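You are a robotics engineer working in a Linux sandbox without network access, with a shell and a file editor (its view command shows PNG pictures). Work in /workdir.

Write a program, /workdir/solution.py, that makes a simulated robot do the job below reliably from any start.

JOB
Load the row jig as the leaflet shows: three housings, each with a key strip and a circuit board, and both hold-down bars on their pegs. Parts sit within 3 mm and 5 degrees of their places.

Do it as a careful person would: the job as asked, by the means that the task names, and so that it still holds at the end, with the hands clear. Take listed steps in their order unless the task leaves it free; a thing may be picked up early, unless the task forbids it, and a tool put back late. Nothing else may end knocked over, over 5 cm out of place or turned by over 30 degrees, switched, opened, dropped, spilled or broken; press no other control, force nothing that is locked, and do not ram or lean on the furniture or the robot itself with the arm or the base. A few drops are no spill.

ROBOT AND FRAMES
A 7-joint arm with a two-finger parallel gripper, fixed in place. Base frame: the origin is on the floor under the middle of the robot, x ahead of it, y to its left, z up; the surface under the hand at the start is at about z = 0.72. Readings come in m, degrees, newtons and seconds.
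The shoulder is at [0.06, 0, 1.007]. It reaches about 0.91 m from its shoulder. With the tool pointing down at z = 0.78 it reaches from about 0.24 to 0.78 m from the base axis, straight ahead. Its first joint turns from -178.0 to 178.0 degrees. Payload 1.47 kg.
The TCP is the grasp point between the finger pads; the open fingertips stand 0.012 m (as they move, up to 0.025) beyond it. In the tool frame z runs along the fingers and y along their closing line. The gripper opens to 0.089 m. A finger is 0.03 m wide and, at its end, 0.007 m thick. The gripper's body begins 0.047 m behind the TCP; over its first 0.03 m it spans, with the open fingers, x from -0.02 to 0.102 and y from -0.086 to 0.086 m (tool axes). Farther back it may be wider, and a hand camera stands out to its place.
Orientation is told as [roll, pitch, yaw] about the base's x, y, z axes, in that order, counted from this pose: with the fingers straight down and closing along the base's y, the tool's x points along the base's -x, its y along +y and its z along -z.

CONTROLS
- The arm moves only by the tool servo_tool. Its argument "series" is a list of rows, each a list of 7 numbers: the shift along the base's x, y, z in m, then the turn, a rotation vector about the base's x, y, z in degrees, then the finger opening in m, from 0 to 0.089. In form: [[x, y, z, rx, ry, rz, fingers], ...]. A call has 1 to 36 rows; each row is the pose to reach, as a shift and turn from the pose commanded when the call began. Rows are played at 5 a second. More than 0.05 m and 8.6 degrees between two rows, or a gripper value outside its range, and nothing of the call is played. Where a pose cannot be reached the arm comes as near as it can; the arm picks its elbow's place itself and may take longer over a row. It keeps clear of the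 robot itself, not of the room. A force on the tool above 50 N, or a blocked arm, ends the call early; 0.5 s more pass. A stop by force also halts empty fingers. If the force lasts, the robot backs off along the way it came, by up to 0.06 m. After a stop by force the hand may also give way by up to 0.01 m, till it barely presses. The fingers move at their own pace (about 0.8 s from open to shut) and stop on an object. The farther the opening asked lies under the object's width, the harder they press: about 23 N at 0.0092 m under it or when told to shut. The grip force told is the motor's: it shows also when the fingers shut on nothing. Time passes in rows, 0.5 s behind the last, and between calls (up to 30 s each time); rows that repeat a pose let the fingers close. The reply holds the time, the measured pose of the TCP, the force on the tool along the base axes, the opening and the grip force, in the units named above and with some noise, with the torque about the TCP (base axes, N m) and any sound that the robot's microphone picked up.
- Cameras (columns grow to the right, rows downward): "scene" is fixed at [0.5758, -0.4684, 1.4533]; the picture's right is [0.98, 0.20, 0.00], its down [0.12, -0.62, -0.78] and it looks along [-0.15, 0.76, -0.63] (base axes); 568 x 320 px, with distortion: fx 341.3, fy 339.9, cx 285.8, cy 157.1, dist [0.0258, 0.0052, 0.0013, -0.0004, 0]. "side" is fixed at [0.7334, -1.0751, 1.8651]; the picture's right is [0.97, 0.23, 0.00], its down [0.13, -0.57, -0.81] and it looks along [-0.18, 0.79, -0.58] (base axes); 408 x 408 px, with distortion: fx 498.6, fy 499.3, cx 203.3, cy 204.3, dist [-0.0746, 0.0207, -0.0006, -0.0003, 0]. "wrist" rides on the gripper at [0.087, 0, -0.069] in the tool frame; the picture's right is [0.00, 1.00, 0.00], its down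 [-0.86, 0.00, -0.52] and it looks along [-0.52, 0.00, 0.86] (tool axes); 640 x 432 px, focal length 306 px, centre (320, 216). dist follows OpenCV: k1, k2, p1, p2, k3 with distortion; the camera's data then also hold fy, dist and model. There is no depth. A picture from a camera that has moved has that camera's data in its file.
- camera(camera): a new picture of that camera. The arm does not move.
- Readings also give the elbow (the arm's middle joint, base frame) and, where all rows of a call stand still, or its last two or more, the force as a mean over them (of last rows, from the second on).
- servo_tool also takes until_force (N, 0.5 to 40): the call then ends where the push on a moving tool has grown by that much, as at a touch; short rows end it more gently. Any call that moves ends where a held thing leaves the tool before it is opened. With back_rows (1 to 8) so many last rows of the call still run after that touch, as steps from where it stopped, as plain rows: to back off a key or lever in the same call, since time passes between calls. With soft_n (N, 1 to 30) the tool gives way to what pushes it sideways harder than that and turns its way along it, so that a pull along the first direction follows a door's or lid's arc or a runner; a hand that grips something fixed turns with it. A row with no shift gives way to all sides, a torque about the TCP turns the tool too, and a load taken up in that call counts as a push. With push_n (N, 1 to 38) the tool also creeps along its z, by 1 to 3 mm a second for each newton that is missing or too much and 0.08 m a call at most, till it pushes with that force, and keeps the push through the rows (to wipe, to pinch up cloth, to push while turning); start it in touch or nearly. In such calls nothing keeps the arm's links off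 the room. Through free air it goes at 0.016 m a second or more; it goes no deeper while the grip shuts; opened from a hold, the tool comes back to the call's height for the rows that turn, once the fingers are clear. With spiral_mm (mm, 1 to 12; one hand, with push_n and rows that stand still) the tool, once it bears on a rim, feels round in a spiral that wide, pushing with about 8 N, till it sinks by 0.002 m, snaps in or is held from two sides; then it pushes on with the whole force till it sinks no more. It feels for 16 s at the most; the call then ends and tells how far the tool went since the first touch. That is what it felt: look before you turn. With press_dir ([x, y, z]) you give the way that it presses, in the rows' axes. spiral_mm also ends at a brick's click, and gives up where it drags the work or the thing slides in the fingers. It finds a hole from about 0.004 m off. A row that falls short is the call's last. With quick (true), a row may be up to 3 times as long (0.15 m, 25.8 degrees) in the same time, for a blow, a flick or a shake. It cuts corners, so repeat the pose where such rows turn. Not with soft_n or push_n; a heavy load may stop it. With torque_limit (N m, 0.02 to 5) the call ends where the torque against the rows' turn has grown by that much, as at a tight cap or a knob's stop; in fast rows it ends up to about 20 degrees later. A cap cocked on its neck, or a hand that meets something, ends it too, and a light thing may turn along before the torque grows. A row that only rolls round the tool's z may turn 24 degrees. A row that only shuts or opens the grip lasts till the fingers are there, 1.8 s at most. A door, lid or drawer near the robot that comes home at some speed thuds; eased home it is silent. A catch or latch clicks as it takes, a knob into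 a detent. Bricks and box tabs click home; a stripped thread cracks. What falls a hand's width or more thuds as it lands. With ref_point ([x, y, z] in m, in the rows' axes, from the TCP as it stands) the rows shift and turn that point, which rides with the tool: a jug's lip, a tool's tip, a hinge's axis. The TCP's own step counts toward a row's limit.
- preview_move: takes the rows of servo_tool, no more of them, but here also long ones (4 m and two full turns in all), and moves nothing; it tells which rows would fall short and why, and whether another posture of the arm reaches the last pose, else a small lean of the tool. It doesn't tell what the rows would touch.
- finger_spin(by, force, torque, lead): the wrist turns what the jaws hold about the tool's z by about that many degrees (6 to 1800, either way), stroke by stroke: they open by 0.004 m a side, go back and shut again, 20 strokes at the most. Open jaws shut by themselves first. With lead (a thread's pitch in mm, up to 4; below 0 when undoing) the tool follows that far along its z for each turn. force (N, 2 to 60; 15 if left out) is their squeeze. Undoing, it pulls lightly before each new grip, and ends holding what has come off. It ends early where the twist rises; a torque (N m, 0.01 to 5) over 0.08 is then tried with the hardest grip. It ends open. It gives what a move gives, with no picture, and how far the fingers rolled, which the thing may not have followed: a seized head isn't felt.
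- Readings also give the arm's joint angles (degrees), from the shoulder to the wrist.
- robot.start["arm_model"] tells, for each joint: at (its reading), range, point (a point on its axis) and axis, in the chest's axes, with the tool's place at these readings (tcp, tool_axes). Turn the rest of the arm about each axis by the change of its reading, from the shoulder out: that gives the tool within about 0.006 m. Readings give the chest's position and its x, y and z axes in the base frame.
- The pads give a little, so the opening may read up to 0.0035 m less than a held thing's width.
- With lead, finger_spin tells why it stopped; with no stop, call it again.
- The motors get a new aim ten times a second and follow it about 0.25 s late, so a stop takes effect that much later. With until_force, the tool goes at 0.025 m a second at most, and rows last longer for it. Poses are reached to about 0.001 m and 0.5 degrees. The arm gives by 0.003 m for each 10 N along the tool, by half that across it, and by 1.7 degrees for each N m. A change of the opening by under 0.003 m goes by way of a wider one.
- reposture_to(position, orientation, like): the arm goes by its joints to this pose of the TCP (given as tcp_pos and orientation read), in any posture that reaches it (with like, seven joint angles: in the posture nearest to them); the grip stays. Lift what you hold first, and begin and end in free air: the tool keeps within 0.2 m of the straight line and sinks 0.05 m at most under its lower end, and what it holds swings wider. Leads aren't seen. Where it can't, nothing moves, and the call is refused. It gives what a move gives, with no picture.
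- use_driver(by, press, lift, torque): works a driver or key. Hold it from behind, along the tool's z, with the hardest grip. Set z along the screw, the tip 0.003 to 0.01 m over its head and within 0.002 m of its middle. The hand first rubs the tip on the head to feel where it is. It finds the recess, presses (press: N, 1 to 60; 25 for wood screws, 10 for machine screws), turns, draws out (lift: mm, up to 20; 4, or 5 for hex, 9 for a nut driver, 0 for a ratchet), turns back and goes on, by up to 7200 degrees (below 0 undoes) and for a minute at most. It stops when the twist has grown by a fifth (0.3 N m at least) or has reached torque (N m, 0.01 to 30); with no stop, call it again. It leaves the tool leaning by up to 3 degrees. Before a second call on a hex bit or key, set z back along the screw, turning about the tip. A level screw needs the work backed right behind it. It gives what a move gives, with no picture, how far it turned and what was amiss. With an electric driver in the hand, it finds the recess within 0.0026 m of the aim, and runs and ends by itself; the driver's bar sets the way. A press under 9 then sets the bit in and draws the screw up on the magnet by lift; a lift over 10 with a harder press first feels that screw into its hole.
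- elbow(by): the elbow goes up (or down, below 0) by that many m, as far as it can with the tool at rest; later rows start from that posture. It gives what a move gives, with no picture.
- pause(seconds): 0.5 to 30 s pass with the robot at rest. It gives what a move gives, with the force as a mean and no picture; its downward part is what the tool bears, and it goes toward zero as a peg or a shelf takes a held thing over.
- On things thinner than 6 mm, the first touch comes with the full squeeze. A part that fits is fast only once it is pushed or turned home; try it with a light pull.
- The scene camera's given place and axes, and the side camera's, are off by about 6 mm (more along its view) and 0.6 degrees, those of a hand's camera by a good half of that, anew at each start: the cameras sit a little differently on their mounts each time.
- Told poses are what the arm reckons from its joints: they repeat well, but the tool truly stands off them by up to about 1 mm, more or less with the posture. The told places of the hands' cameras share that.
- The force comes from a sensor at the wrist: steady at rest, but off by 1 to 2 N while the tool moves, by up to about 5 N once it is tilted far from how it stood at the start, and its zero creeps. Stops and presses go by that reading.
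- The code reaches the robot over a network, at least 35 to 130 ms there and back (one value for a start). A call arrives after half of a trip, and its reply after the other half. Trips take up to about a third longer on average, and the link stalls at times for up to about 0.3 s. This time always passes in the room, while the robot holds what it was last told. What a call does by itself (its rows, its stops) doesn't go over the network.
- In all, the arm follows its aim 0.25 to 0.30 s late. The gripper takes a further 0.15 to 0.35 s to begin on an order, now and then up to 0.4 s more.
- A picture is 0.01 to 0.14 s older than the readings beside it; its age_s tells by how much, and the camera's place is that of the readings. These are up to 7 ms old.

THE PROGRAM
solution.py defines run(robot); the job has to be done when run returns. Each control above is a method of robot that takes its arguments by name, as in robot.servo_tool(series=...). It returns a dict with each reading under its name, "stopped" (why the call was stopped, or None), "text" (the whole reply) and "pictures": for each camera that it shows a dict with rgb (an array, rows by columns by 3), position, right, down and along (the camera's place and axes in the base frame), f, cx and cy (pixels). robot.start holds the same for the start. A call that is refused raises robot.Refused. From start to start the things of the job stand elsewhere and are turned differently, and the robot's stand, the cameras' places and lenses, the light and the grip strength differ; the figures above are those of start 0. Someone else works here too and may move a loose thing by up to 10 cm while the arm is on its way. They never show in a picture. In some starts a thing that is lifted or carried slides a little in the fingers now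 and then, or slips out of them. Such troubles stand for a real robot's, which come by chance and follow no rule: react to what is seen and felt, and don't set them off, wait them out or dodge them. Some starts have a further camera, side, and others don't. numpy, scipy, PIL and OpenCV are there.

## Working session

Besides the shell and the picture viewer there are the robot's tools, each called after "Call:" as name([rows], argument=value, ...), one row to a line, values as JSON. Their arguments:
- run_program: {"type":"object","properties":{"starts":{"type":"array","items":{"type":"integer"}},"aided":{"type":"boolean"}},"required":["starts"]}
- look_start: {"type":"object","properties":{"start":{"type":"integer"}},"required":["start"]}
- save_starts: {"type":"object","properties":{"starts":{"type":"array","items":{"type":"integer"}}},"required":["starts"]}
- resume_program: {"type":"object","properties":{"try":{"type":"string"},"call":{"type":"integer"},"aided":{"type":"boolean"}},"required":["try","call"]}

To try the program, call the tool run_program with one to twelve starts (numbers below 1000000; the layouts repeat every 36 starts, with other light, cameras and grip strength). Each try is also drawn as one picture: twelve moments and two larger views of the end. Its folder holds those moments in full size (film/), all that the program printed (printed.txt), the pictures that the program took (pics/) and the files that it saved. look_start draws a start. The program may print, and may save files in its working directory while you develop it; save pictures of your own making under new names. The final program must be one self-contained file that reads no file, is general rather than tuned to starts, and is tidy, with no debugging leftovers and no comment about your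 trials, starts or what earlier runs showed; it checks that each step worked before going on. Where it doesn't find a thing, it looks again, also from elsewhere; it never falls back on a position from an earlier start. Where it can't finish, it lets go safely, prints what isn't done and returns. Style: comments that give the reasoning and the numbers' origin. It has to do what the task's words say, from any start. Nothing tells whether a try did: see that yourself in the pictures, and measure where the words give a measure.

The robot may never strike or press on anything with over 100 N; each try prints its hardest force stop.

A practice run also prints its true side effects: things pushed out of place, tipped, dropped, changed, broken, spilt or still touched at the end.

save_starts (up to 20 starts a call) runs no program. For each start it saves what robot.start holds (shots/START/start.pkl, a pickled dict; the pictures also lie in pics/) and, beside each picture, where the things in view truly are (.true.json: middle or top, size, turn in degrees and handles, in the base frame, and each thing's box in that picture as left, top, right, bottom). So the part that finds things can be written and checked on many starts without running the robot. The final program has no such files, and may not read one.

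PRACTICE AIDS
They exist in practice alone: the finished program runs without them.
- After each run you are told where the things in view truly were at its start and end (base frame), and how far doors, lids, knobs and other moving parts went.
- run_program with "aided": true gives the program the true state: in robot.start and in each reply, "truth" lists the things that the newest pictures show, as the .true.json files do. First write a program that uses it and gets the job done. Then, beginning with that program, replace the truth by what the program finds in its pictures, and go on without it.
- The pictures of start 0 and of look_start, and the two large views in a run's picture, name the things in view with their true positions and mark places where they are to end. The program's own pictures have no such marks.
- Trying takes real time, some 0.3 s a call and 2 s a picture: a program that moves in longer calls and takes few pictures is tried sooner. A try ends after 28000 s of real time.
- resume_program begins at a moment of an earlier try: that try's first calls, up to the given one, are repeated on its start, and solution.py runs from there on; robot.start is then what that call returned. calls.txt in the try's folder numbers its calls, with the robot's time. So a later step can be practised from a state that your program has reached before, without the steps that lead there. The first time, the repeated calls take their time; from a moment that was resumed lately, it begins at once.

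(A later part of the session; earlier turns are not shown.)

View /workdir/view/sc0.png

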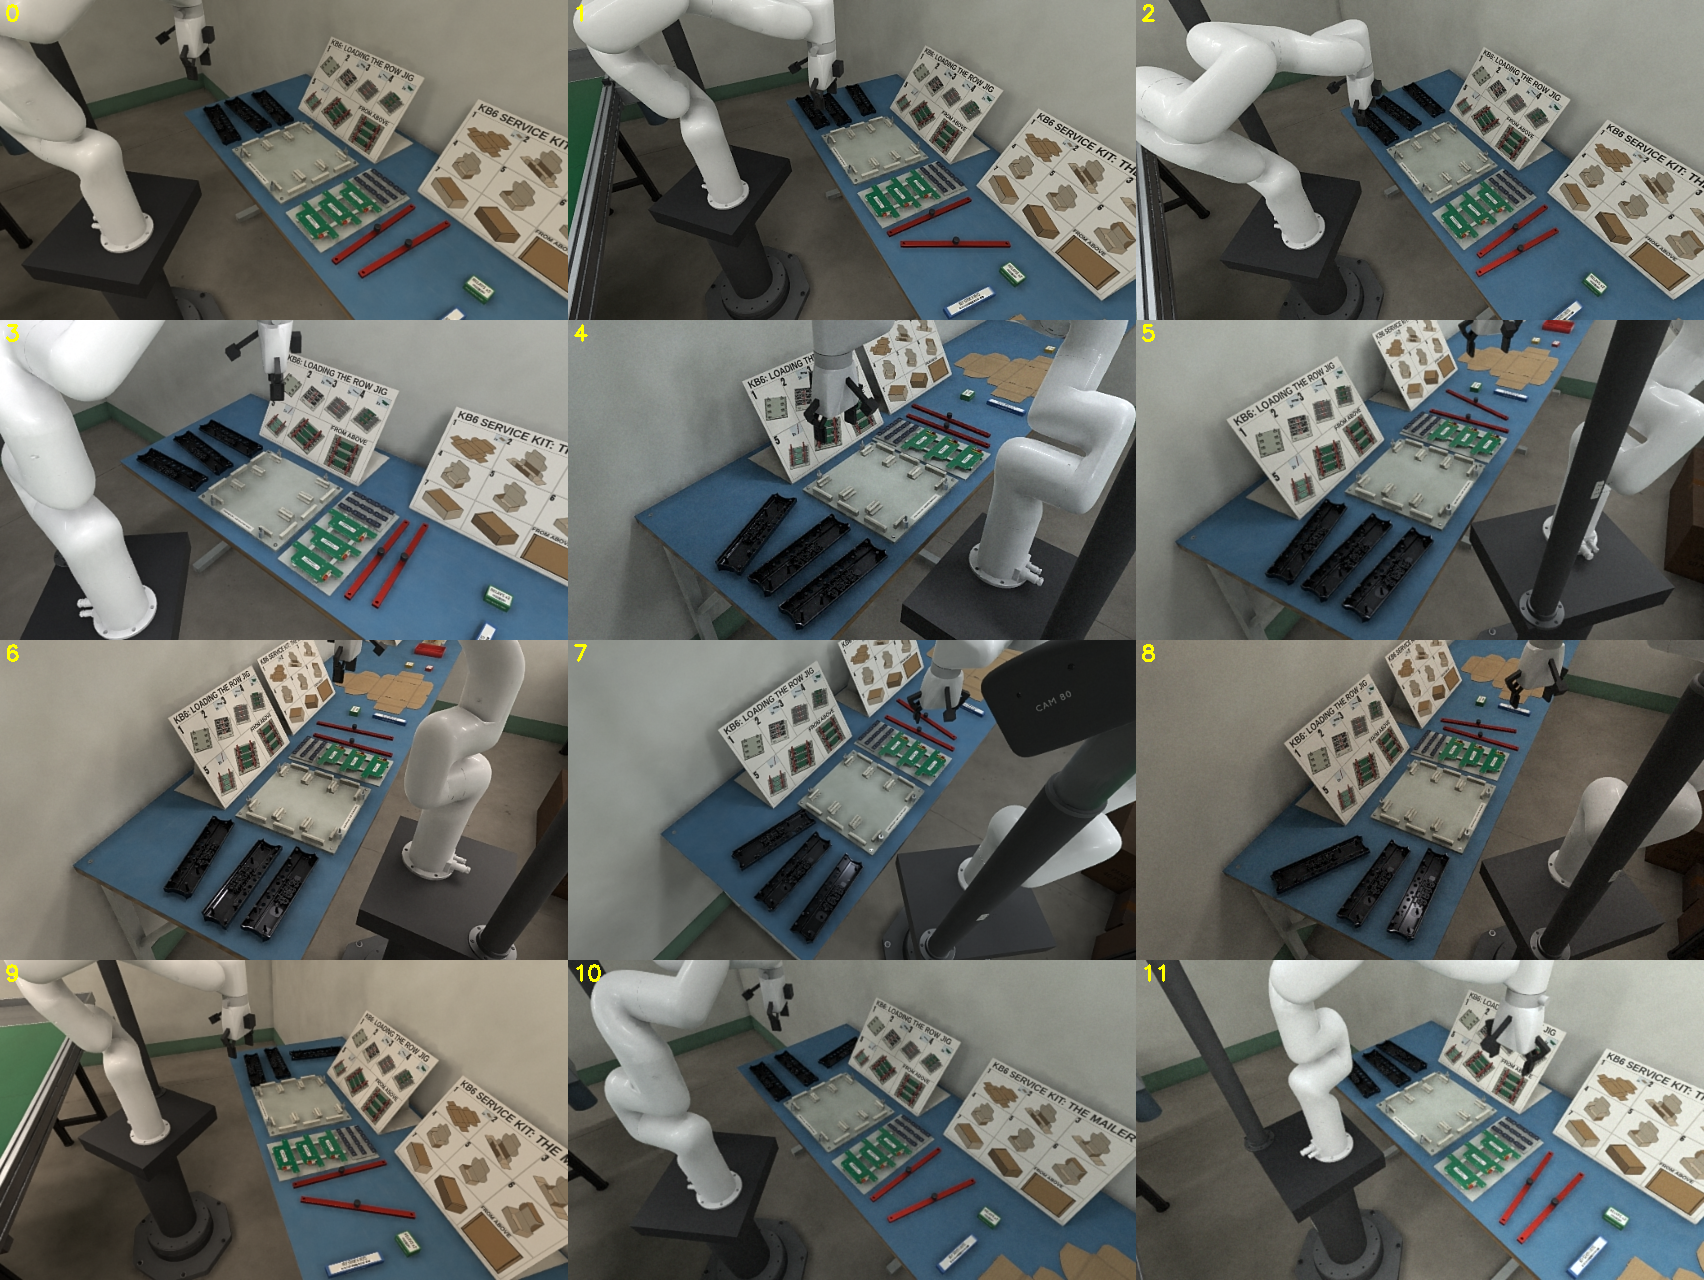

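View /workdir/view/wr0.png

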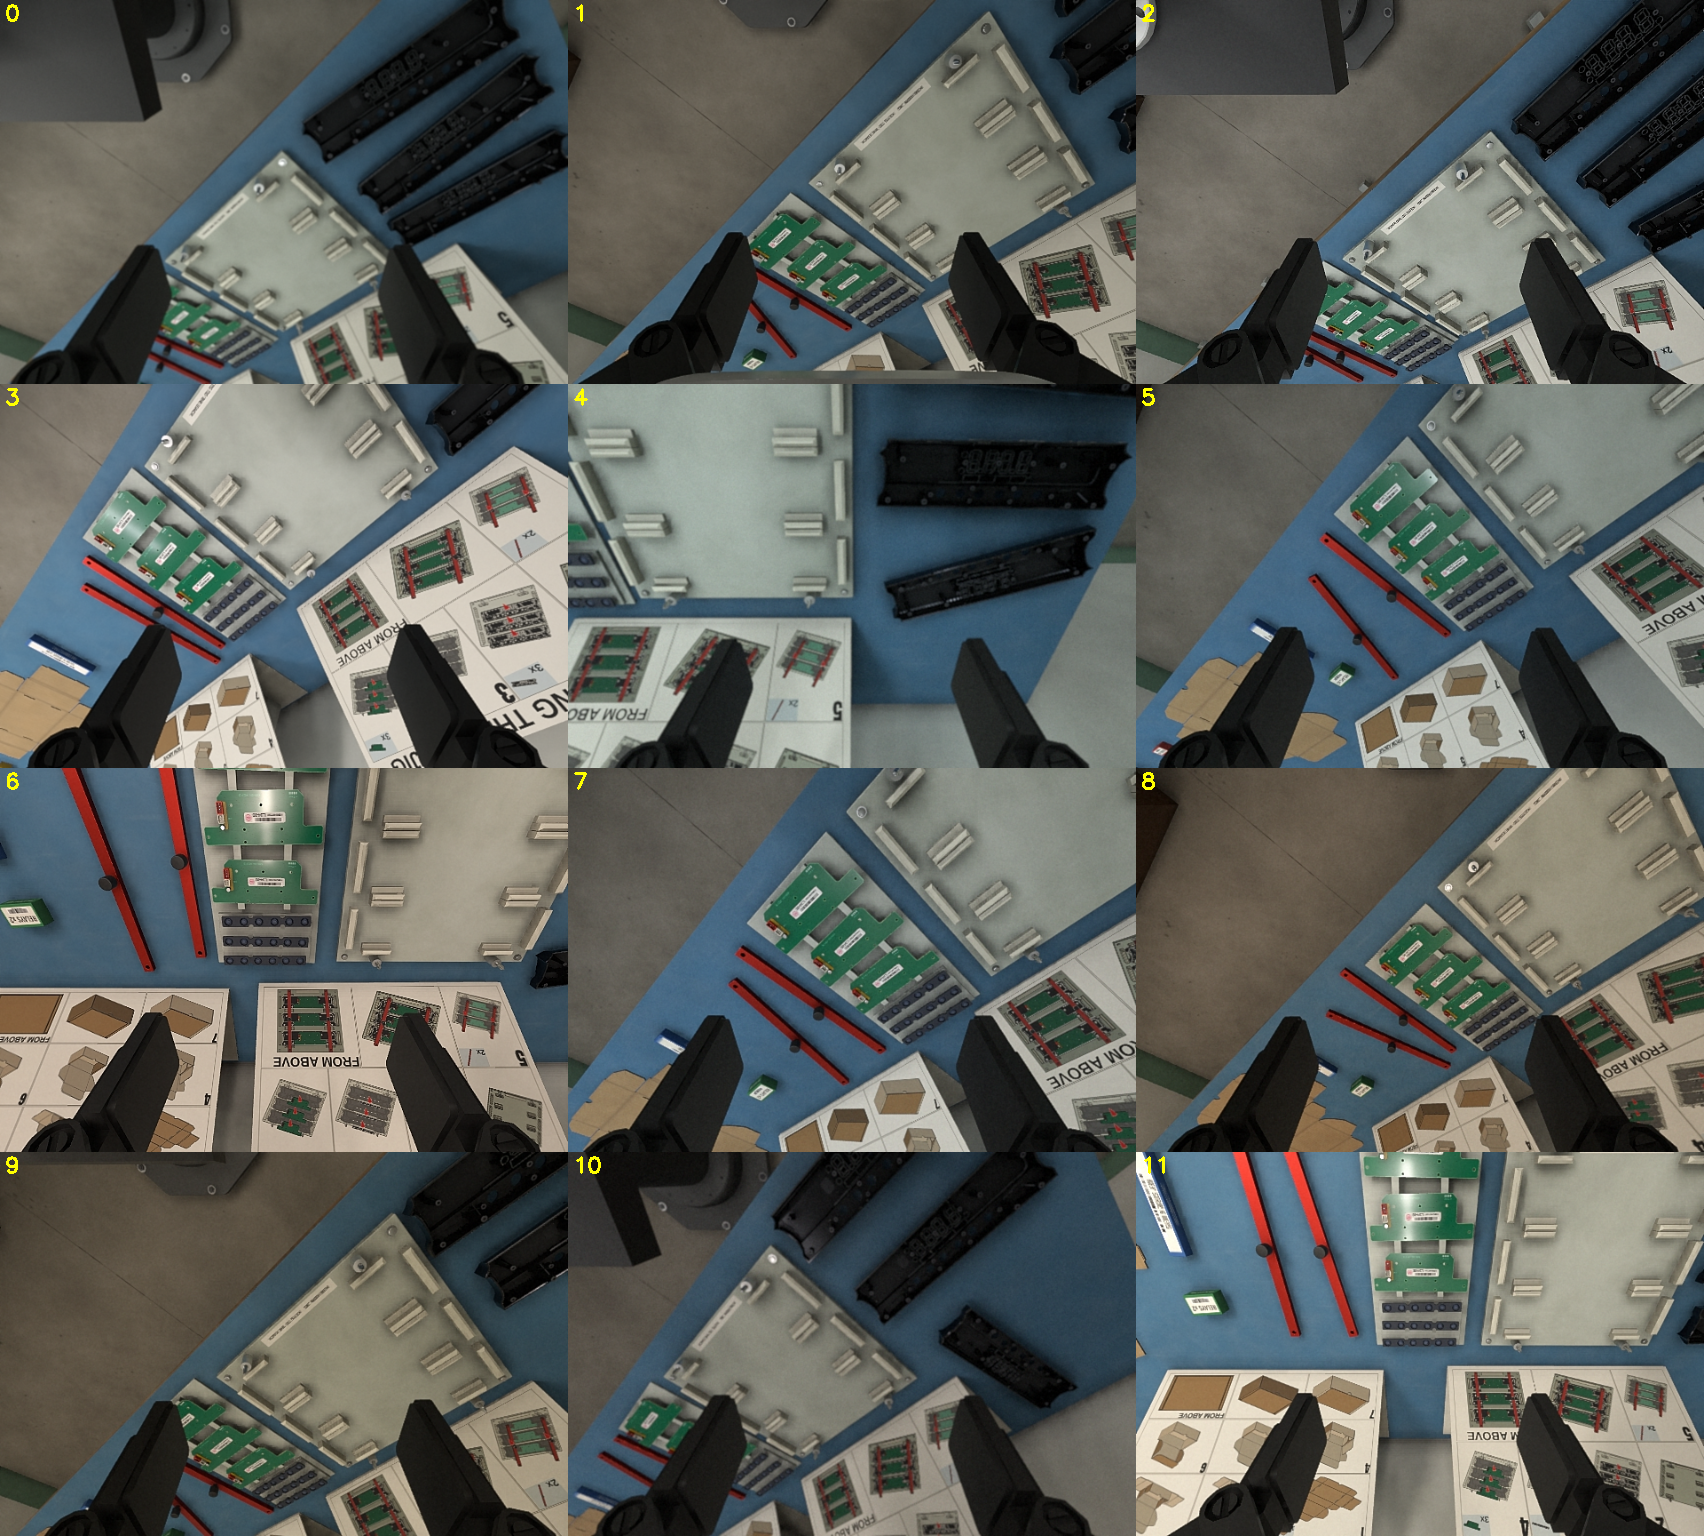

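```bash
cd /workdir; python3 -c "
import json,glob
for i in range(36):
    th={}
    for f in glob.glob(f'shots/{i}/pics/*.true.json'):
        for t in json.load(open(f))['things']:
            th[(t['name'],tuple(t['centre']))]=t
    print(i,len(th), set(k for t in th.values() for k in t)-{'name','centre','size','yaw','tilt','foot_top_z','box'})
    for n in ['housing','strip','board','bar']:
        print('   ',n,[(*t['centre'][:2],int(t['yaw'])) for k,t in th.items() if n in k[0]], set((t['centre'][2]) for k,t in th.items() if n in k[0]))
"
```

```text
0 11 set()
    housing [(0.118, 0.539, -53), (0.196, 0.619, -44), (0.278, 0.689, -51)] {0.735}
    strip [(0.674, 0.275, -44), (0.7, 0.297, -46), (0.725, 0.32, -45)] {0.735}
    board [(0.525, 0.124, -46), (0.58, 0.179, -44), (0.635, 0.234, -46)] {0.738}
    bar [(0.691, 0.131, -42), (0.766, 0.097, 132)] {0.735}
1 12 set()
    housing [(0.098, 0.542, -45), (0.18, 0.593, -46), (0.268, 0.708, -54)] {0.735}
    strip [(0.671, 0.28, -43), (0.695, 0.303, -44), (0.72, 0.326, -43)] {0.735}
    board [(0.527, 0.124, -44), (0.58, 0.181, -42), (0.633, 0.238, -44)] {0.738}
    bar [(0.687, 0.133, -45), (0.765, 0.054, -71)] {0.735}
2 11 set()
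    housing [(0.124, 0.524, -41), (0.191, 0.621, -36), (0.287, 0.737, -45)] {0.735}
    strip [(0.66, 0.277, -42), (0.685, 0.3, -43), (0.709, 0.324, -43)] {0.735}
    board [(0.516, 0.121, -44), (0.57, 0.178, -42), (0.623, 0.235, -44)] {0.738}
    bar [(0.698, 0.138, -44), (0.712, 0.069, -51)] {0.735}
3 13 set()
    housing [(0.078, 0.494, -40), (0.166, 0.579, -52), (0.256, 0.654, -45)] {0.735}
    strip [(0.624, 0.243, -45), (0.649, 0.265, -46), (0.675, 0.287, -45)] {0.735}
    board [(0.472, 0.094, -47), (0.528, 0.149, -44), (0.584, 0.203, -46)] {0.738}
    bar [(0.647, 0.111, -44), (0.699, 0.09, -42)] {0.735}
4 12 set()
    housing [(0.305, 0.25, -95), (0.417, 0.24, -91), (0.55, 0.259, 108)] {0.735}
    strip [(0.518, -0.317, -89), (0.551, -0.319, -90), (0.585, -0.321, -89)] {0.735}
    board [(0.305, -0.321, -90), (0.383, -0.32, -88), (0.461, -0.319, -90)] {0.738}
    bar [(0.442, -0.434, -90), (0.468, -0.498, 87)] {0.735}
5 12 set()
    housing [(0.085, 0.438, -50), (0.161, 0.52, -48), (0.238, 0.607, -36)] {0.735}
    strip [(0.637, 0.172, -47), (0.663, 0.193, -48), (0.689, 0.215, -47)] {0.735}
    board [(0.482, 0.028, -48), (0.539, 0.08, -46), (0.597, 0.133, -48)] {0.738}
    bar [(0.652, 0.027, -45), (0.757, -0.046, 117)] {0.735}
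6 13 set()
    housing [(0.338, 0.243, -91), (0.435, 0.262, 91), (0.573, 0.242, -79)] {0.735}
    strip [(0.509, -0.334, -90), (0.542, -0.336, -91), (0.576, -0.338, -90)] {0.735}
    board [(0.297, -0.333, -91), (0.374, -0.334, -89), (0.453, -0.334, -91)] {0.738}
    bar [(0.424, -0.444, -90), (0.452, -0.545, 94)] {0.735}
7 12 set()
    housing [(0.065, 0.426, -40), (0.155, 0.516, -44), (0.27, 0.577, 121)] {0.735}
    strip [(0.64, 0.173, -44), (0.665, 0.195, -46), (0.69, 0.218, -45)] {0.735}
    board [(0.49, 0.022, -46), (0.546, 0.077, -44), (0.601, 0.133, -46)] {0.738}
    bar [(0.666, 0.029, -44), (0.741, -0.016, 125)] {0.735}
8 12 set()
    housing [(0.132, 0.402, -42), (0.199, 0.503, -47), (0.303, 0.634, 102)] {0.735}
    strip [(0.679, 0.149, -43), (0.704, 0.171, -44), (0.728, 0.194, -43)] {0.735}
    board [(0.533, -0.006, -45), (0.587, 0.051, -42), (0.641, 0.107, -44)] {0.738}
    bar [(0.684, -0.023, -45), (0.761, -0.05, -33)] {0.735}
9 12 set()
    housing [(0.142, 0.521, -50), (0.201, 0.618, -47), (0.335, 0.78, 40)] {0.735}
    strip [(0.663, 0.265, -45), (0.688, 0.287, -46), (0.713, 0.309, -45)] {0.735}
    board [(0.512, 0.116, -47), (0.568, 0.17, -44), (0.623, 0.225, -46)] {0.738}
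    bar [(0.692, 0.142, -45), (0.769, 0.051, 108)] {0.735}
10 11 set()
    housing [(0.044, 0.516, -47), (0.13, 0.613, -44), (0.321, 0.756, 56)] {0.735}
    strip [(0.595, 0.28, -42), (0.619, 0.303, -43), (0.644, 0.327, -42)] {0.735}
    board [(0.452, 0.123, -44), (0.505, 0.181, -41), (0.558, 0.238, -43)] {0.738}
    bar [(0.617, 0.133, -45), (0.69, 0.049, -58)] {0.735}
11 12 set()
    housing [(0.316, 0.264, -97), (0.434, 0.239, -92), (0.535, 0.263, 93)] {0.735}
    strip [(0.505, -0.331, -89), (0.538, -0.333, -90), (0.572, -0.335, -90)] {0.735}
    board [(0.292, -0.332, -91), (0.37, -0.332, -89), (0.448, -0.332, -91)] {0.738}
    bar [(0.415, -0.479, -80), (0.413, -0.562, 92)] {0.735}
12 14 set()
    housing [(0.011, 0.52, -48), (0.102, 0.581, -44), (0.165, 0.688, -45)] {0.735}
    strip [(0.568, 0.248, -43), (0.593, 0.27, -44), (0.617, 0.293, -43)] {0.735}
    board [(0.422, 0.093, -45), (0.476, 0.15, -42), (0.53, 0.206, -44)] {0.738}
    bar [(0.621, 0.077, -46), (0.649, 0.031, 139)] {0.735}
13 13 set()
    housing [(0.048, 0.445, -41), (0.12, 0.553, -43), (0.221, 0.641, -47)] {0.735}
    strip [(0.596, 0.203, -47), (0.622, 0.224, -48), (0.648, 0.246, -47)] {0.735}
    board [(0.439, 0.059, -49), (0.497, 0.112, -46), (0.555, 0.165, -48)] {0.738}
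    bar [(0.683, -0.047, -30), (0.641, 0.058, -54)] {0.735}
14 12 set()
    housing [(0.334, 0.406, -92), (0.445, 0.403, -92), (0.558, 0.39, -91)] {0.735}
    strip [(0.512, -0.183, -84), (0.546, -0.182, -85), (0.579, -0.181, -84)] {0.735}
    board [(0.301, -0.205, -85), (0.379, -0.197, -83), (0.456, -0.19, -85)] {0.738}
    bar [(0.409, -0.447, 84), (0.468, -0.339, -94)] {0.735}
15 11 set()
    housing [(0.044, 0.481, 143), (0.13, 0.547, -47), (0.306, 0.705, 42)] {0.735}
    strip [(0.597, 0.199, -47), (0.624, 0.22, -48), (0.65, 0.241, -48)] {0.735}
    board [(0.44, 0.056, -49), (0.498, 0.108, -47), (0.556, 0.16, -49)] {0.738}
    bar [(0.648, 0.085, -44), (0.735, -0.026, 131)] {0.735}
16 12 set()
    housing [(0.01, 0.509, -35), (0.115, 0.585, -46), (0.168, 0.682, -42)] {0.735}
    strip [(0.569, 0.244, -44), (0.594, 0.266, -46), (0.619, 0.288, -45)] {0.735}
    board [(0.42, 0.093, -46), (0.475, 0.148, -44), (0.53, 0.203, -46)] {0.738}
    bar [(0.58, 0.095, -46), (0.648, -0.006, 162)] {0.735}
17 12 set()
    housing [(0.055, 0.458, -40), (0.115, 0.549, -43), (0.209, 0.621, -52)] {0.735}
    strip [(0.605, 0.208, -44), (0.63, 0.231, -46), (0.655, 0.253, -45)] {0.735}
    board [(0.455, 0.058, -46), (0.51, 0.113, -44), (0.566, 0.168, -46)] {0.738}
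    bar [(0.623, 0.072, -45), (0.703, -0.012, -49)] {0.735}
18 11 set()
    housing [(0.084, 0.505, -42), (0.154, 0.579, -44), (0.26, 0.703, -28)] {0.735}
    strip [(0.627, 0.236, -46), (0.653, 0.257, -47), (0.678, 0.279, -46)] {0.735}
    board [(0.474, 0.089, -47), (0.53, 0.142, -45), (0.587, 0.196, -47)] {0.738}
    bar [(0.661, 0.087, -43), (0.754, -0.004, 124)] {0.735}
19 12 set()
    housing [(0.0, 0.513, -43), (0.11, 0.586, -48), (0.172, 0.691, -45)] {0.735}
    strip [(0.562, 0.247, -46), (0.588, 0.269, -47), (0.614, 0.29, -46)] {0.735}
    board [(0.408, 0.101, -48), (0.465, 0.154, -46), (0.522, 0.208, -47)] {0.738}
    bar [(0.578, 0.092, -46), (0.657, 0.003, 157)] {0.735}
20 12 set()
    housing [(0.327, 0.351, -86), (0.446, 0.355, -91), (0.559, 0.34, -89)] {0.735}
    strip [(0.525, -0.23, -89), (0.559, -0.232, -91), (0.592, -0.234, -90)] {0.735}
    board [(0.313, -0.231, -91), (0.391, -0.231, -89), (0.469, -0.231, -91)] {0.738}
    bar [(0.44, -0.366, -98), (0.467, -0.45, -83)] {0.735}
21 12 set()
    housing [(0.085, 0.488, -45), (0.165, 0.596, -48), (0.245, 0.672, -53)] {0.735}
    strip [(0.633, 0.256, -45), (0.658, 0.278, -46), (0.683, 0.3, -45)] {0.735}
    board [(0.483, 0.105, -46), (0.538, 0.16, -44), (0.593, 0.215, -46)] {0.738}
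    bar [(0.671, 0.128, -43), (0.738, 0.025, -72)] {0.735}
22 13 set()
    housing [(0.316, 0.298, 86), (0.44, 0.297, -91), (0.554, 0.295, 98)] {0.735}
    strip [(0.529, -0.278, -92), (0.562, -0.281, -93), (0.596, -0.284, -92)] {0.735}
    board [(0.317, -0.27, -93), (0.395, -0.273, -91), (0.473, -0.276, -93)] {0.738}
    bar [(0.413, -0.399, -91), (0.415, -0.528, -79)] {0.735}
23 12 set()
    housing [(0.035, 0.478, -52), (0.149, 0.552, -44), (0.22, 0.62, -47)] {0.735}
    strip [(0.602, 0.201, -47), (0.629, 0.222, -48), (0.655, 0.243, -47)] {0.735}
    board [(0.446, 0.057, -49), (0.504, 0.11, -47), (0.561, 0.162, -48)] {0.738}
    bar [(0.722, -0.012, -42), (0.653, 0.078, -42)] {0.735}
24 11 set()
    housing [(0.151, 0.487, -41), (0.233, 0.566, -41), (0.302, 0.644, -46)] {0.735}
    strip [(0.69, 0.233, -46), (0.715, 0.254, -47), (0.741, 0.276, -46)] {0.735}
    board [(0.537, 0.085, -47), (0.593, 0.139, -45), (0.65, 0.193, -47)] {0.738}
    bar [(0.737, 0.117, -45), (0.828, 0.017, 153)] {0.735}
25 12 set()
    housing [(0.08, 0.436, -40), (0.142, 0.517, -45), (0.273, 0.598, -44)] {0.735}
    strip [(0.63, 0.172, -46), (0.655, 0.194, -47), (0.681, 0.215, -46)] {0.735}
    board [(0.477, 0.024, -47), (0.534, 0.078, -45), (0.59, 0.132, -47)] {0.738}
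    bar [(0.683, 0.042, -45), (0.736, -0.026, 155)] {0.735}
26 12 set()
    housing [(0.176, 0.514, -47), (0.237, 0.588, -42), (0.308, 0.689, -47)] {0.735}
    strip [(0.698, 0.245, -44), (0.724, 0.268, -45), (0.749, 0.29, -45)] {0.735}
    board [(0.549, 0.094, -46), (0.604, 0.15, -44), (0.659, 0.205, -46)] {0.738}
    bar [(0.73, 0.116, -46), (0.775, 0.047, -62)] {0.735}
27 13 set()
    housing [(0.078, 0.496, -40), (0.173, 0.605, -44), (0.279, 0.654, -53)] {0.735, 0.737}
    strip [(0.632, 0.235, -47), (0.659, 0.256, -49), (0.685, 0.276, -48)] {0.735}
    board [(0.475, 0.092, -49), (0.533, 0.144, -47), (0.591, 0.196, -49)] {0.738}
    bar [(0.652, 0.097, -45), (0.745, 0.041, -51)] {0.735}
28 12 set()
    housing [(0.088, 0.494, -40), (0.143, 0.59, -47), (0.252, 0.649, -44)] {0.735}
    strip [(0.661, 0.22, -48), (0.688, 0.24, -49), (0.714, 0.261, -48)] {0.735}
    board [(0.502, 0.079, -50), (0.561, 0.13, -48), (0.619, 0.182, -49)] {0.738}
    bar [(0.754, 0.022, 142), (0.688, 0.058, -39)] {0.735}
29 11 set()
    housing [(0.084, 0.584, -41), (0.165, 0.653, -47), (0.318, 0.796, 29)] {0.735}
    strip [(0.632, 0.313, -47), (0.658, 0.334, -48), (0.684, 0.355, -47)] {0.735}
    board [(0.477, 0.167, -48), (0.534, 0.22, -46), (0.591, 0.273, -48)] {0.738}
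    bar [(0.685, 0.136, -29), (0.797, 0.072, -42)] {0.735}
30 12 set()
    housing [(0.155, 0.429, -47), (0.234, 0.527, -45), (0.331, 0.603, -42)] {0.735}
    strip [(0.707, 0.167, -45), (0.733, 0.189, -46), (0.758, 0.211, -45)] {0.735}
    board [(0.556, 0.018, -47), (0.612, 0.072, -45), (0.668, 0.127, -46)] {0.738}
    bar [(0.723, 0.027, -45), (0.773, 0.007, -50)] {0.735}
31 11 set()
    housing [(0.071, 0.506, -57), (0.168, 0.585, -45), (0.23, 0.678, -48)] {0.735}
    strip [(0.635, 0.24, -44), (0.66, 0.263, -45), (0.685, 0.285, -44)] {0.735}
    board [(0.487, 0.088, -46), (0.542, 0.144, -43), (0.597, 0.199, -45)] {0.738}
    bar [(0.647, 0.07, -51), (0.751, 0.028, -42)] {0.735}
32 12 set()
    housing [(0.162, 0.479, -29), (0.24, 0.588, -49), (0.315, 0.656, -44)] {0.735}
    strip [(0.711, 0.244, -44), (0.736, 0.266, -46), (0.761, 0.288, -45)] {0.735}
    board [(0.561, 0.093, -46), (0.616, 0.148, -44), (0.672, 0.203, -46)] {0.738}
    bar [(0.741, 0.116, -45), (0.777, 0.056, -51)] {0.735}
33 13 set()
    housing [(0.111, 0.445, 148), (0.183, 0.547, -46), (0.284, 0.627, -44)] {0.735}
    strip [(0.667, 0.203, -45), (0.692, 0.225, -46), (0.718, 0.246, -46)] {0.735}
    board [(0.515, 0.054, -47), (0.571, 0.109, -45), (0.627, 0.163, -47)] {0.738}
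    bar [(0.682, 0.049, -47), (0.741, -0.002, -54)] {0.735}
34 12 set()
    housing [(0.014, 0.572, -36), (0.101, 0.655, -49), (0.177, 0.75, -39)] {0.735}
    strip [(0.569, 0.315, -44), (0.594, 0.337, -46), (0.62, 0.359, -45)] {0.735}
    board [(0.42, 0.164, -46), (0.475, 0.219, -44), (0.53, 0.274, -46)] {0.738}
    bar [(0.59, 0.141, -45), (0.705, 0.068, -53)] {0.735}
35 13 set()
    housing [(0.048, 0.485, -44), (0.129, 0.55, -46), (0.187, 0.638, -46)] {0.735}
    strip [(0.606, 0.188, -41), (0.629, 0.212, -42), (0.653, 0.236, -41)] {0.735}
    board [(0.466, 0.028, -42), (0.518, 0.086, -40), (0.569, 0.145, -42)] {0.738}
    bar [(0.689, -0.03, 145), (0.66, 0.04, -44)] {0.735}
```

```bash
cd /workdir; cat > dev/base.py <<'EOF'
import numpy as np, cv2, pickle, json
from scipy.spatial.transform import Rotation as Rot

R_DOWN = np.diag([-1.0, 1.0, -1.0])
def rpy_R(o):
    return Rot.from_euler('xyz', o, degrees=True).as_matrix() @ R_DOWN
class Arm:
    def __init__(s, robot):
        s.r = robot; s.last = robot.start
        s.p = np.array(s.last['tcp_pos']); s.R = rpy_R(s.last['orientation']); s.g = 0.089
    def go(s, p=None, o=None, g=None, step=0.045, hold=1, **kw):
        p = s.p if p is None else np.array(p, float)
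        R = s.R if o is None else rpy_R(o)
        g = s.g if g is None else g
        rv = Rot.from_matrix(R @ s.R.T).as_rotvec(degrees=True)
        n = max(1, int(np.ceil(max(np.linalg.norm(p - s.p) / step, np.linalg.norm(rv) / 8))))
        rows = [[*((p - s.p) * k / n), *(rv * k / n), g] for k in range(1, n + 1)]
        rows += [rows[-1]] * hold
        s.last = s.r.servo_tool(series=[[float(v) for v in r] for r in rows], **kw)
        s.p, s.R, s.g = p, R, g
        if s.last['stopped']:
            s.p = np.array(s.last['tcp_pos']); s.R = rpy_R(s.last['orientation'])
        print('go', np.round(p, 4), o, g, '->', s.last['tcp_pos'], s.last['orientation'], s.last['opening'], s.last['contact_force'], s.last['joint angles'], s.last['stopped'], list(s.last.get('pictures', {})))
        return s.last
    def pic(s, name='wrist'):
        return s.r.camera(camera=name)
EOF
cat > dev/e1.py <<'EOF'
def run(robot):
    a = Arm(robot)
    print(robot.start.get('truth'))
    r = a.go([0.50, -0.06, 1.0], [0, 0, 0])
    print(r['text'])
    print(a.pic()['text'])
    a.go([0.58, -0.02, 1.0], [0, -15, 0]); a.pic()
    a.go([0.58, -0.12, 1.0], [0, -15, 0]); a.pic()
    a.go([0.45, -0.06, 0.92], [0, 20, 0]); a.pic()
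    a.go([0.45, -0.06, 0.88], [0, 0, 0]); a.pic()
    a.go([0.42, 0.24, 0.88], [0, 0, 0]); a.pic()
    a.go([0.42, 0.24, 0.80], [0, 0, 0]); a.pic()
    a.go([0.42, 0.24, 0.88], [0, 0, 0])
    a.go([0.42, -0.32, 0.88], [0, 0, 0]); a.pic()
    a.go([0.39, -0.32, 0.79], [0, 0, 0]); a.pic()
    a.go([0.54, -0.32, 0.79], [0, 0, 0]); a.pic()
    a.go([0.44, -0.46, 0.88], [0, 0, 0]); a.pic()
EOF
cat dev/base.py dev/e1.py > solution.py
```

```text
(no output)
```

```bash
cd /workdir; cat > dev/geo.py <<'EOF'
import numpy as np, cv2, pickle, json
def load(path):
    d=json.load(open(path+'.json'))
    c={k:(np.array(v) if isinstance(v,list) else v) for k,v in d.items()}
    c['rgb']=cv2.imread(path+'.png')[...,::-1].copy()
    return c
def K(c): return np.array([[c['f'],0,c['cx']],[0,c.get('fy',c['f']),c['cy']],[0,0,1.]])
def Rm(c): return np.array([c['right'],c['down'],c['along']])
def proj(c,P):
    P=np.asarray(P,float); q=(P-c['position'])@Rm(c).T
    x=q[...,0]/q[...,2]; y=q[...,1]/q[...,2]
    if 'dist' in c:
        k1,k2,p1,p2,k3=c['dist']; r2=x*x+y*y; rad=1+k1*r2+k2*r2*r2+k3*r2**3
        x,y=x*rad+2*p1*x*y+p2*(r2+2*x*x), y*rad+p1*(r2+2*y*y)+2*p2*x*y
    return np.stack([c['f']*x+c['cx'],c.get('fy',c['f'])*y+c['cy']],-1)
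def ray(c,uv):
    uv=np.asarray(uv,float).reshape(-1,1,2)
    n=cv2.undistortPoints(uv,K(c),np.array(c.get('dist',[0]*5),float)).reshape(-1,2)
    return np.c_[n,np.ones(len(n))]@Rm(c)
def back(c,uv,z):
    d=ray(c,uv); return c['position']+d*((z-c['position'][2])/d[:,2])[:,None]
def tri(obs):
    A=np.zeros((3,3));b=np.zeros(3)
    for c,uv in obs:
        d=ray(c,uv)[0];d/=np.linalg.norm(d);M=np.eye(3)-np.outer(d,d);A+=M;b+=M@c['position']
    return np.linalg.solve(A,b)
EOF
cd dev; python3 -c "
from geo import *
s=pickle.load(open('../shots/4/start.pkl','rb'))['pictures']
for k in s: cv2.imwrite(f'../view/s4_{k}.png',cv2.resize(s[k]['rgb'][...,::-1],None,fx=2,fy=2,interpolation=cv2.INTER_CUBIC))
"
```

```text
(no output)
```

View /workdir/view/s4_scene.png

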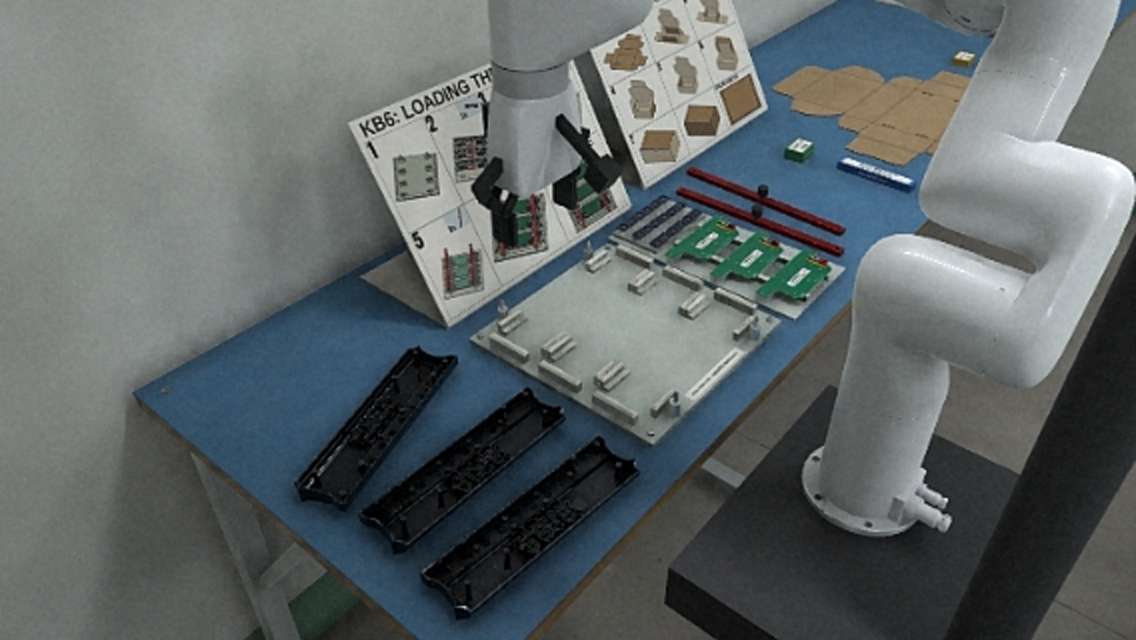

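View /workdir/view/s4_side.png

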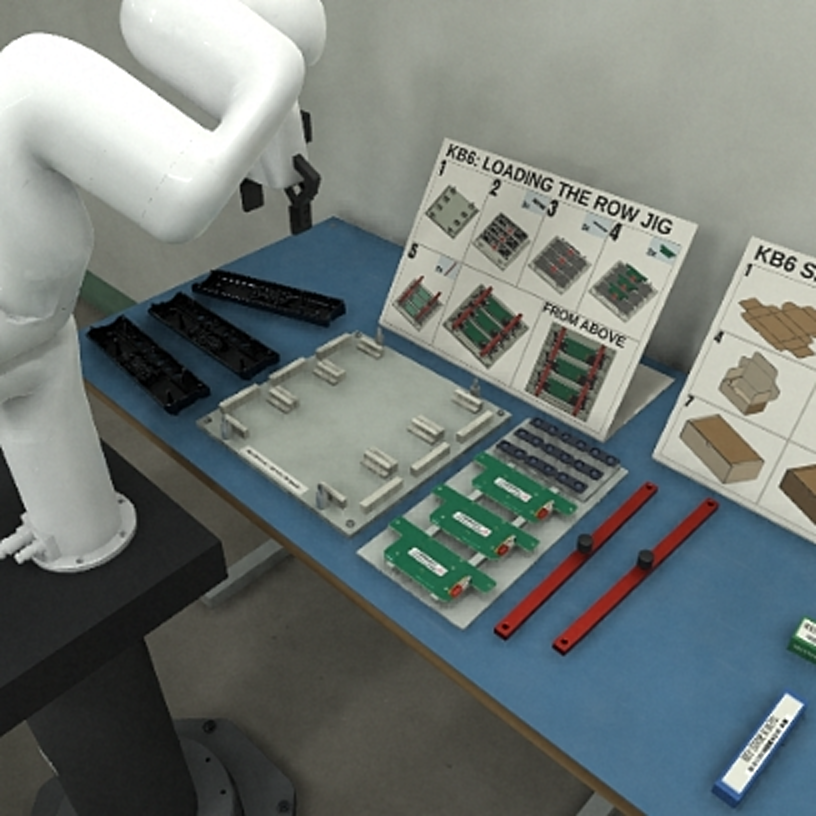

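```bash
cd /workdir/dev; python3 -c "
from geo import *
s=pickle.load(open('../shots/4/start.pkl','rb'))['pictures']
a,b=s['scene'],s['side']
h=lambda u,v:(u/2-.25,v/2-.25)
print('leaf TL',tri([(a,h(349,122)),(b,h(444,139))]))
print('leaf BL',tri([(a,h(448,325)),(b,h(379,322))]))
print('leaf BR',tri([(a,h(632,205)),(b,h(603,440))]))
print('jig',tri([(a,h(470,337)),(b,h(357,331))]),tri([(a,h(652,441)),(b,h(196,421))]),tri([(a,h(781,322)),(b,h(351,532))]))
print(back(b,[h(511,414),h(357,552),h(463,628),h(627,470)],0.725))
"
```

```text
leaf TL [0.77512302 0.08212545 0.98440964]
leaf BL [0.62773683 0.08113727 0.7266505 ]
leaf BR [ 0.62845428 -0.33914682  0.72671227]
jig [0.58178649 0.08344591 0.73077014] [0.27939167 0.08305067 0.73199199] [ 0.28145847 -0.21738494  0.72881188]
[[ 0.59157595 -0.21390768  0.725     ]
 [ 0.26950316 -0.24171862  0.725     ]
 [ 0.27231112 -0.39982098  0.725     ]
 [ 0.60374578 -0.39313669  0.725     ]]
```

```bash
cd /workdir; cat >> dev/base.py <<'EOF'
    def cam(s, c, o, **kw):
        R = rpy_R(o)
        return s.go(np.array(c) - R @ np.array([0.087, 0, -0.069]), o, **kw)
EOF
cat > dev/e1.py <<'EOF'
def run(robot):
    a = Arm(robot)
    print(robot.start.get('truth'))
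    r = a.go([0.50, -0.06, 1.0], [0, 0, 0])
    print(r['text'])
    n = np.array([-0.866, 0, 0.5]); up = np.array([0.5, 0, 0.866])
    for v in (0.06, -0.06):
        for y in (0.02, -0.08, -0.18, -0.28):
            a.cam(np.array([0.70, y, 0.855]) + up * v + n * 0.15, [0, -29, 0]); a.pic()
    a.go([0.50, -0.06, 1.0], [0, 0, 0])
    a.cam([0.43, -0.066, 0.98], [0, 31, 0]); a.pic()
    a.go([0.45, -0.066, 0.88], [0, 0, 0]); a.pic()
    a.go([0.42, 0.24, 0.88], [0, 0, 0]); a.pic()
    a.go([0.42, 0.24, 0.79], [0, 0, 0]); a.pic()
    a.go([0.42, 0.24, 0.88], [0, 0, 0])
    a.go([0.42, -0.32, 0.88], [0, 0, 0]); a.pic()
    a.go([0.39, -0.32, 0.78], [0, 0, 0]); a.pic()
    a.go([0.56, -0.32, 0.78], [0, 0, 0]); a.pic()
    a.go([0.44, -0.46, 0.88], [0, 0, 0]); a.pic()
EOF
cat dev/base.py dev/e1.py > solution.py
```

```text
(no output)
```

Call:
run_program(starts=[4], aided=true)

```text
start 4: the program ran to its end; ended at 33 s after 35 calls; force stops 0; side effects: none; picture: runs/004_start4/film.png
truly, at the start (base frame, m): control panel housing middle [0.305, 0.25, 0.735], turned -95.0 degrees; rubber key strip middle [0.518, -0.317, 0.735], turned -89.0 degrees; display circuit board middle [0.305, -0.321, 0.738], turned -90.0 degrees; control panel housing middle [0.417, 0.24, 0.735], turned -91.0 degrees; rubber key strip middle [0.551, -0.319, 0.735], turned -90.0 degrees; display circuit board middle [0.383, -0.32, 0.738], turned -88.0 degrees; control panel housing middle [0.55, 0.259, 0.735], turned 108.0 degrees; rubber key strip middle [0.585, -0.321, 0.735], turned -89.0 degrees; display circuit board middle [0.461, -0.319, 0.738], turned -90.0 degrees; hold-down bar middle [0.442, -0.434, 0.735], turned -90.0 degrees; hold-down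 bar middle [0.468, -0.498, 0.735], turned 87.0 degrees; leaflet middle [0.721, -0.132, 0.853], turned -90.0 degrees
truly, at the end (base frame, m): control panel housing middle [0.305, 0.25, 0.735], turned -95.0 degrees; rubber key strip middle [0.518, -0.317, 0.735], turned -89.0 degrees; display circuit board middle [0.305, -0.321, 0.738], turned -90.0 degrees; control panel housing middle [0.417, 0.24, 0.735], turned -91.0 degrees; rubber key strip middle [0.551, -0.319, 0.735], turned -90.0 degrees; display circuit board middle [0.383, -0.32, 0.738], turned -88.0 degrees; control panel housing middle [0.55, 0.259, 0.735], turned 108.0 degrees; rubber key strip middle [0.585, -0.321, 0.735], turned -89.0 degrees; display circuit board middle [0.461, -0.319, 0.738], turned -90.0 degrees; hold-down bar middle [0.442, -0.434, 0.735], turned -90.0 degrees; hold-down bar middle [0.468, -0.498, 0.735], turned 87.0 degrees; foam parts rest middle [0.433, -0.32, 0.727], turned -89.0 degrees; leaflet middle [0.721, -0.132, 0.853], turned -90.0 degrees; leaflet middle [0.739, -0.615, 0.853], turned -90.0 degrees; relay carton middle [0.5, -0.688, 0.73], turned -86.0 degrees; key carton middle [0.355, -0.695, 0.728], turned -2.0 degrees
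 0.089 -> [0.7099, -0.2805, 0.9634] [0.0, -28.9, -0.1] 0.0888 [0.7, -0.5, -1.2] [104.6, -61.9, -99.9, 83.0, -63.0, 55.9, -175.3] None []
go [0.6496 0.02   0.8599] [0, -29, 0] 0.089 -> [0.6496, 0.02, 0.86] [-0.1, -28.9, -0.1] 0.0888 [0.2, -0.5, -0.7] [114.5, -49.8, -105.4, 118.4, -84.8, 41.1, -123.6] None []
go [ 0.6496 -0.08    0.8599] [0, -29, 0] 0.089 -> [0.6495, -0.08, 0.8599] [0.0, -28.9, -0.1] 0.0888 [0.6, -0.4, -0.7] [103.6, -52.8, -105.2, 117.2, -81.6, 38.6, -137.6] None []
go [ 0.6496 -0.18    0.8599] [0, -29, 0] 0.089 -> [0.6495, -0.1805, 0.8599] [0.0, -28.9, -0.1] 0.0888 [0.4, -0.5, -1.0] [96.3, -57.7, -105.5, 111.9, -77.0, 39.0, -153.3] None []
go [ 0.6496 -0.28    0.8599] [0, -29, 0] 0.089 -> [0.6495, -0.2805, 0.8598] [0.0, -28.9, -0.1] 0.0888 [0.7, 0.0, -0.5] [93.1, -63.8, -105.7, 102.1, -71.7, 42.2, -169.4] None []
go [ 0.5  -0.06  1.  ] [0, 0, 0] 0.089 -> [0.4998, -0.0599, 0.9998] [-0.3, -0.1, 0.0] 0.0888 [0.0, 0.0, -0.4] [84.2, -40.8, -72.7, 115.5, -39.4, 81.4, -156.4] None []
go [ 0.469 -0.066  0.876] [0, 31, 0] 0.089 -> [0.4691, -0.0655, 0.8753] [-0.2, 30.9, -0.2] 0.0888 [-0.1, 0.0, -0.4] [115.8, -46.8, -106.5, 102.8, -36.3, 97.7, -157.2] None []
go [ 0.45  -0.066  0.88 ] [0, 0, 0] 0.089 -> [0.4501, -0.066, 0.8797] [-0.2, 0.0, 0.1] 0.0888 [0.0, -0.6, -0.4] [75.2, -42.6, -78.2, 136.6, -47.7, 64.0, -153.3] None []
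go [0.42 0.24 0.88] [0, 0, 0] 0.089 -> [0.42, 0.2402, 0.8806] [-0.2, 0.0, 0.0] 0.0888 [0.1, -0.3, -0.4] [125.5, -21.5, -88.5, 131.2, -27.5, 52.9, -125.5] None []
go [0.42 0.24 0.79] [0, 0, 0] 0.089 -> [0.4198, 0.2402, 0.7906] [0.0, 0.0, 0.1] 0.0888 [0.3, -0.4, 0.2] [147.4, -27.5, -114.5, 134.1, -39.9, 41.0, -117.5] None []
go [0.42 0.24 0.88] [0, 0, 0] 0.089 -> [0.42, 0.2402, 0.8798] [0.0, -0.1, 0.1] 0.0888 [0.3, -0.2, -0.6] [124.9, -20.2, -88.4, 131.6, -26.1, 51.9, -126.6] None []
go [ 0.42 -0.32  0.88] [0, 0, 0] 0.089 -> [0.4197, -0.3207, 0.8794] [0.0, 0.0, 0.0] 0.0888 [0.2, -0.1, -0.7] [67.1, -75.9, -79.9, 115.8, -72.9, 92.7, -175.5] None []
go [ 0.39 -0.32  0.78] [0, 0, 0] 0.089 -> [0.3902, -0.3198, 0.7793] [0.0, -0.1, 0.0] 0.0888 [0.0, 0.1, -0.3] [61.3, -82.0, -90.6, 124.0, -83.7, 85.0, -175.0] None []
go [ 0.56 -0.32  0.78] [0, 0, 0] 0.089 -> [0.5603, -0.3192, 0.7799] [0.0, 0.0, 0.1] 0.0888 [0.2, 0.3, -0.1] [94.7, -82.8, -93.8, 91.6, -82.9, 86.1, -174.2] None []
go [ 0.44 -0.46  0.88] [0, 0, 0] 0.089 -> [0.5471, -0.3344, 0.7903] [0.1, -0.2, 0.1] 0.0888 [0.3, -0.7, 0.0] [92.2, -89.0, -86.6, 92.3, -88.7, 93.1, -175.5] None []
```

```bash
cd /workdir/runs/004_start4; ls . pics; head -c 2500 printed.txt | tail -c 900; cat calls.txt | head -20; cat > /workdir/dev/mont.py <<'EOF'
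import sys,cv2,numpy as np
out,cols,scale=sys.argv[1],int(sys.argv[2]),float(sys.argv[3])
ims=[]
for f in sys.argv[4:]:
    rot=f.endswith('@'); f=f.rstrip('@')
    a=cv2.imread(f)
    if rot: a=a[::-1,::-1].copy()
    a=cv2.resize(a,None,fx=scale,fy=scale,interpolation=cv2.INTER_CUBIC if scale>1 else cv2.INTER_AREA)
    cv2.putText(a,f.split('/')[-1],(5,15),0,0.5,(0,255,255),1); ims.append(a)
H=max(a.shape[0] for a in ims);W=max(a.shape[1] for a in ims)
ims=[cv2.copyMakeBorder(a,0,H-a.shape[0],0,W-a.shape[1],0) for a in ims]
while len(ims)%cols: ims.append(ims[0]*0)
cv2.imwrite(out,np.vstack([np.hstack(ims[i:i+cols]) for i in range(0,len(ims),cols)]))
EOF
```

```text
.:
calls.txt
film
film.png
pics
printed.txt
solution.py

pics:
000_scene.json
000_scene.png
000_side.json
000_side.png
000_wrist.json
000_wrist.png
003_wrist.json
003_wrist.png
006_wrist.json
006_wrist.png
008_wrist.json
008_wrist.png
010_wrist.json
010_wrist.png
013_wrist.json
013_wrist.png
015_wrist.json
015_wrist.png
017_wrist.json
017_wrist.png
019_wrist.json
019_wrist.png
023_wrist.json
023_wrist.png
025_wrist.json
025_wrist.png
028_wrist.json
028_wrist.png
030_wrist.json
030_wrist.png
034_wrist.json
034_wrist.png
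036_wrist.json
036_wrist.png
038_wrist.json
038_wrist.png
040_wrist.json
040_wrist.png
87.0, 'tilt': 0, 'foot_top_z': [0.72, 0.75]}, {'name': 'leaflet', 'centre': [0.721, -0.132, 0.853], 'size': [0.42, 0.193, 0.265], 'yaw': -90.0, 'tilt': 0, 'foot_top_z': [0.72, 0.985]}]
go [ 0.5  -0.06  1.  ] [0, 0, 0] 0.089 -> [0.4998, -0.0601, 0.9999] [0.0, 0.0, 0.0] 0.0888 [0.2, -0.3, -0.7] [85.5, -43.4, -72.5, 115.2, -41.3, 82.9, -154.9] None []
time_s: 1.7
tcp_pos: [0.4998, -0.0601, 0.9999]
orientation: [0.0, 0.0, 0.0]
contact_force: [0.2, -0.3, -0.7]
wrist_torque: [0.05, 0.03, 0.0]
opening: 0.0888
finger_force: 0.0
joint angles: [85.5, -43.4, -72.5, 115.2, -41.3, 82.9, -154.9]
elbow: [0.0949, -0.193, 1.2311]
joints allow a turn about the tool's z of: [360.0, -30.0]
chest position: [0.0, 0.0, 1.0069]
chest axes: [[1.0, -0.0001, 0.0], [0.0001, 1.0, 0.0], [0.0, 0.0, 1.0]]
go [0.7096 0.02   0.9638] [0, -29, 0] 0.089 -> [0.7096, 0.0204, 0.9635] [-0.1, -28.8, 0.0] 0.0888 [0.5, -0.2, -0.5]1 1.7 s servo_tool
2 3.7 s servo_tool
3 3.7 s camera
4 5.1 s servo_tool
5 5.2 s camera
6 6.6 s servo_tool
7 6.6 s camera
8 8.0 s servo_tool
9 8.1 s camera
10 10.5 s servo_tool
11 10.5 s camera
12 11.9 s servo_tool
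13 12.0 s camera
14 13.5 s servo_tool
15 13.6 s camera
16 15.1 s servo_tool
17 15.2 s camera
18 17.4 s servo_tool
19 19.0 s servo_tool
20 19.0 s camera
```

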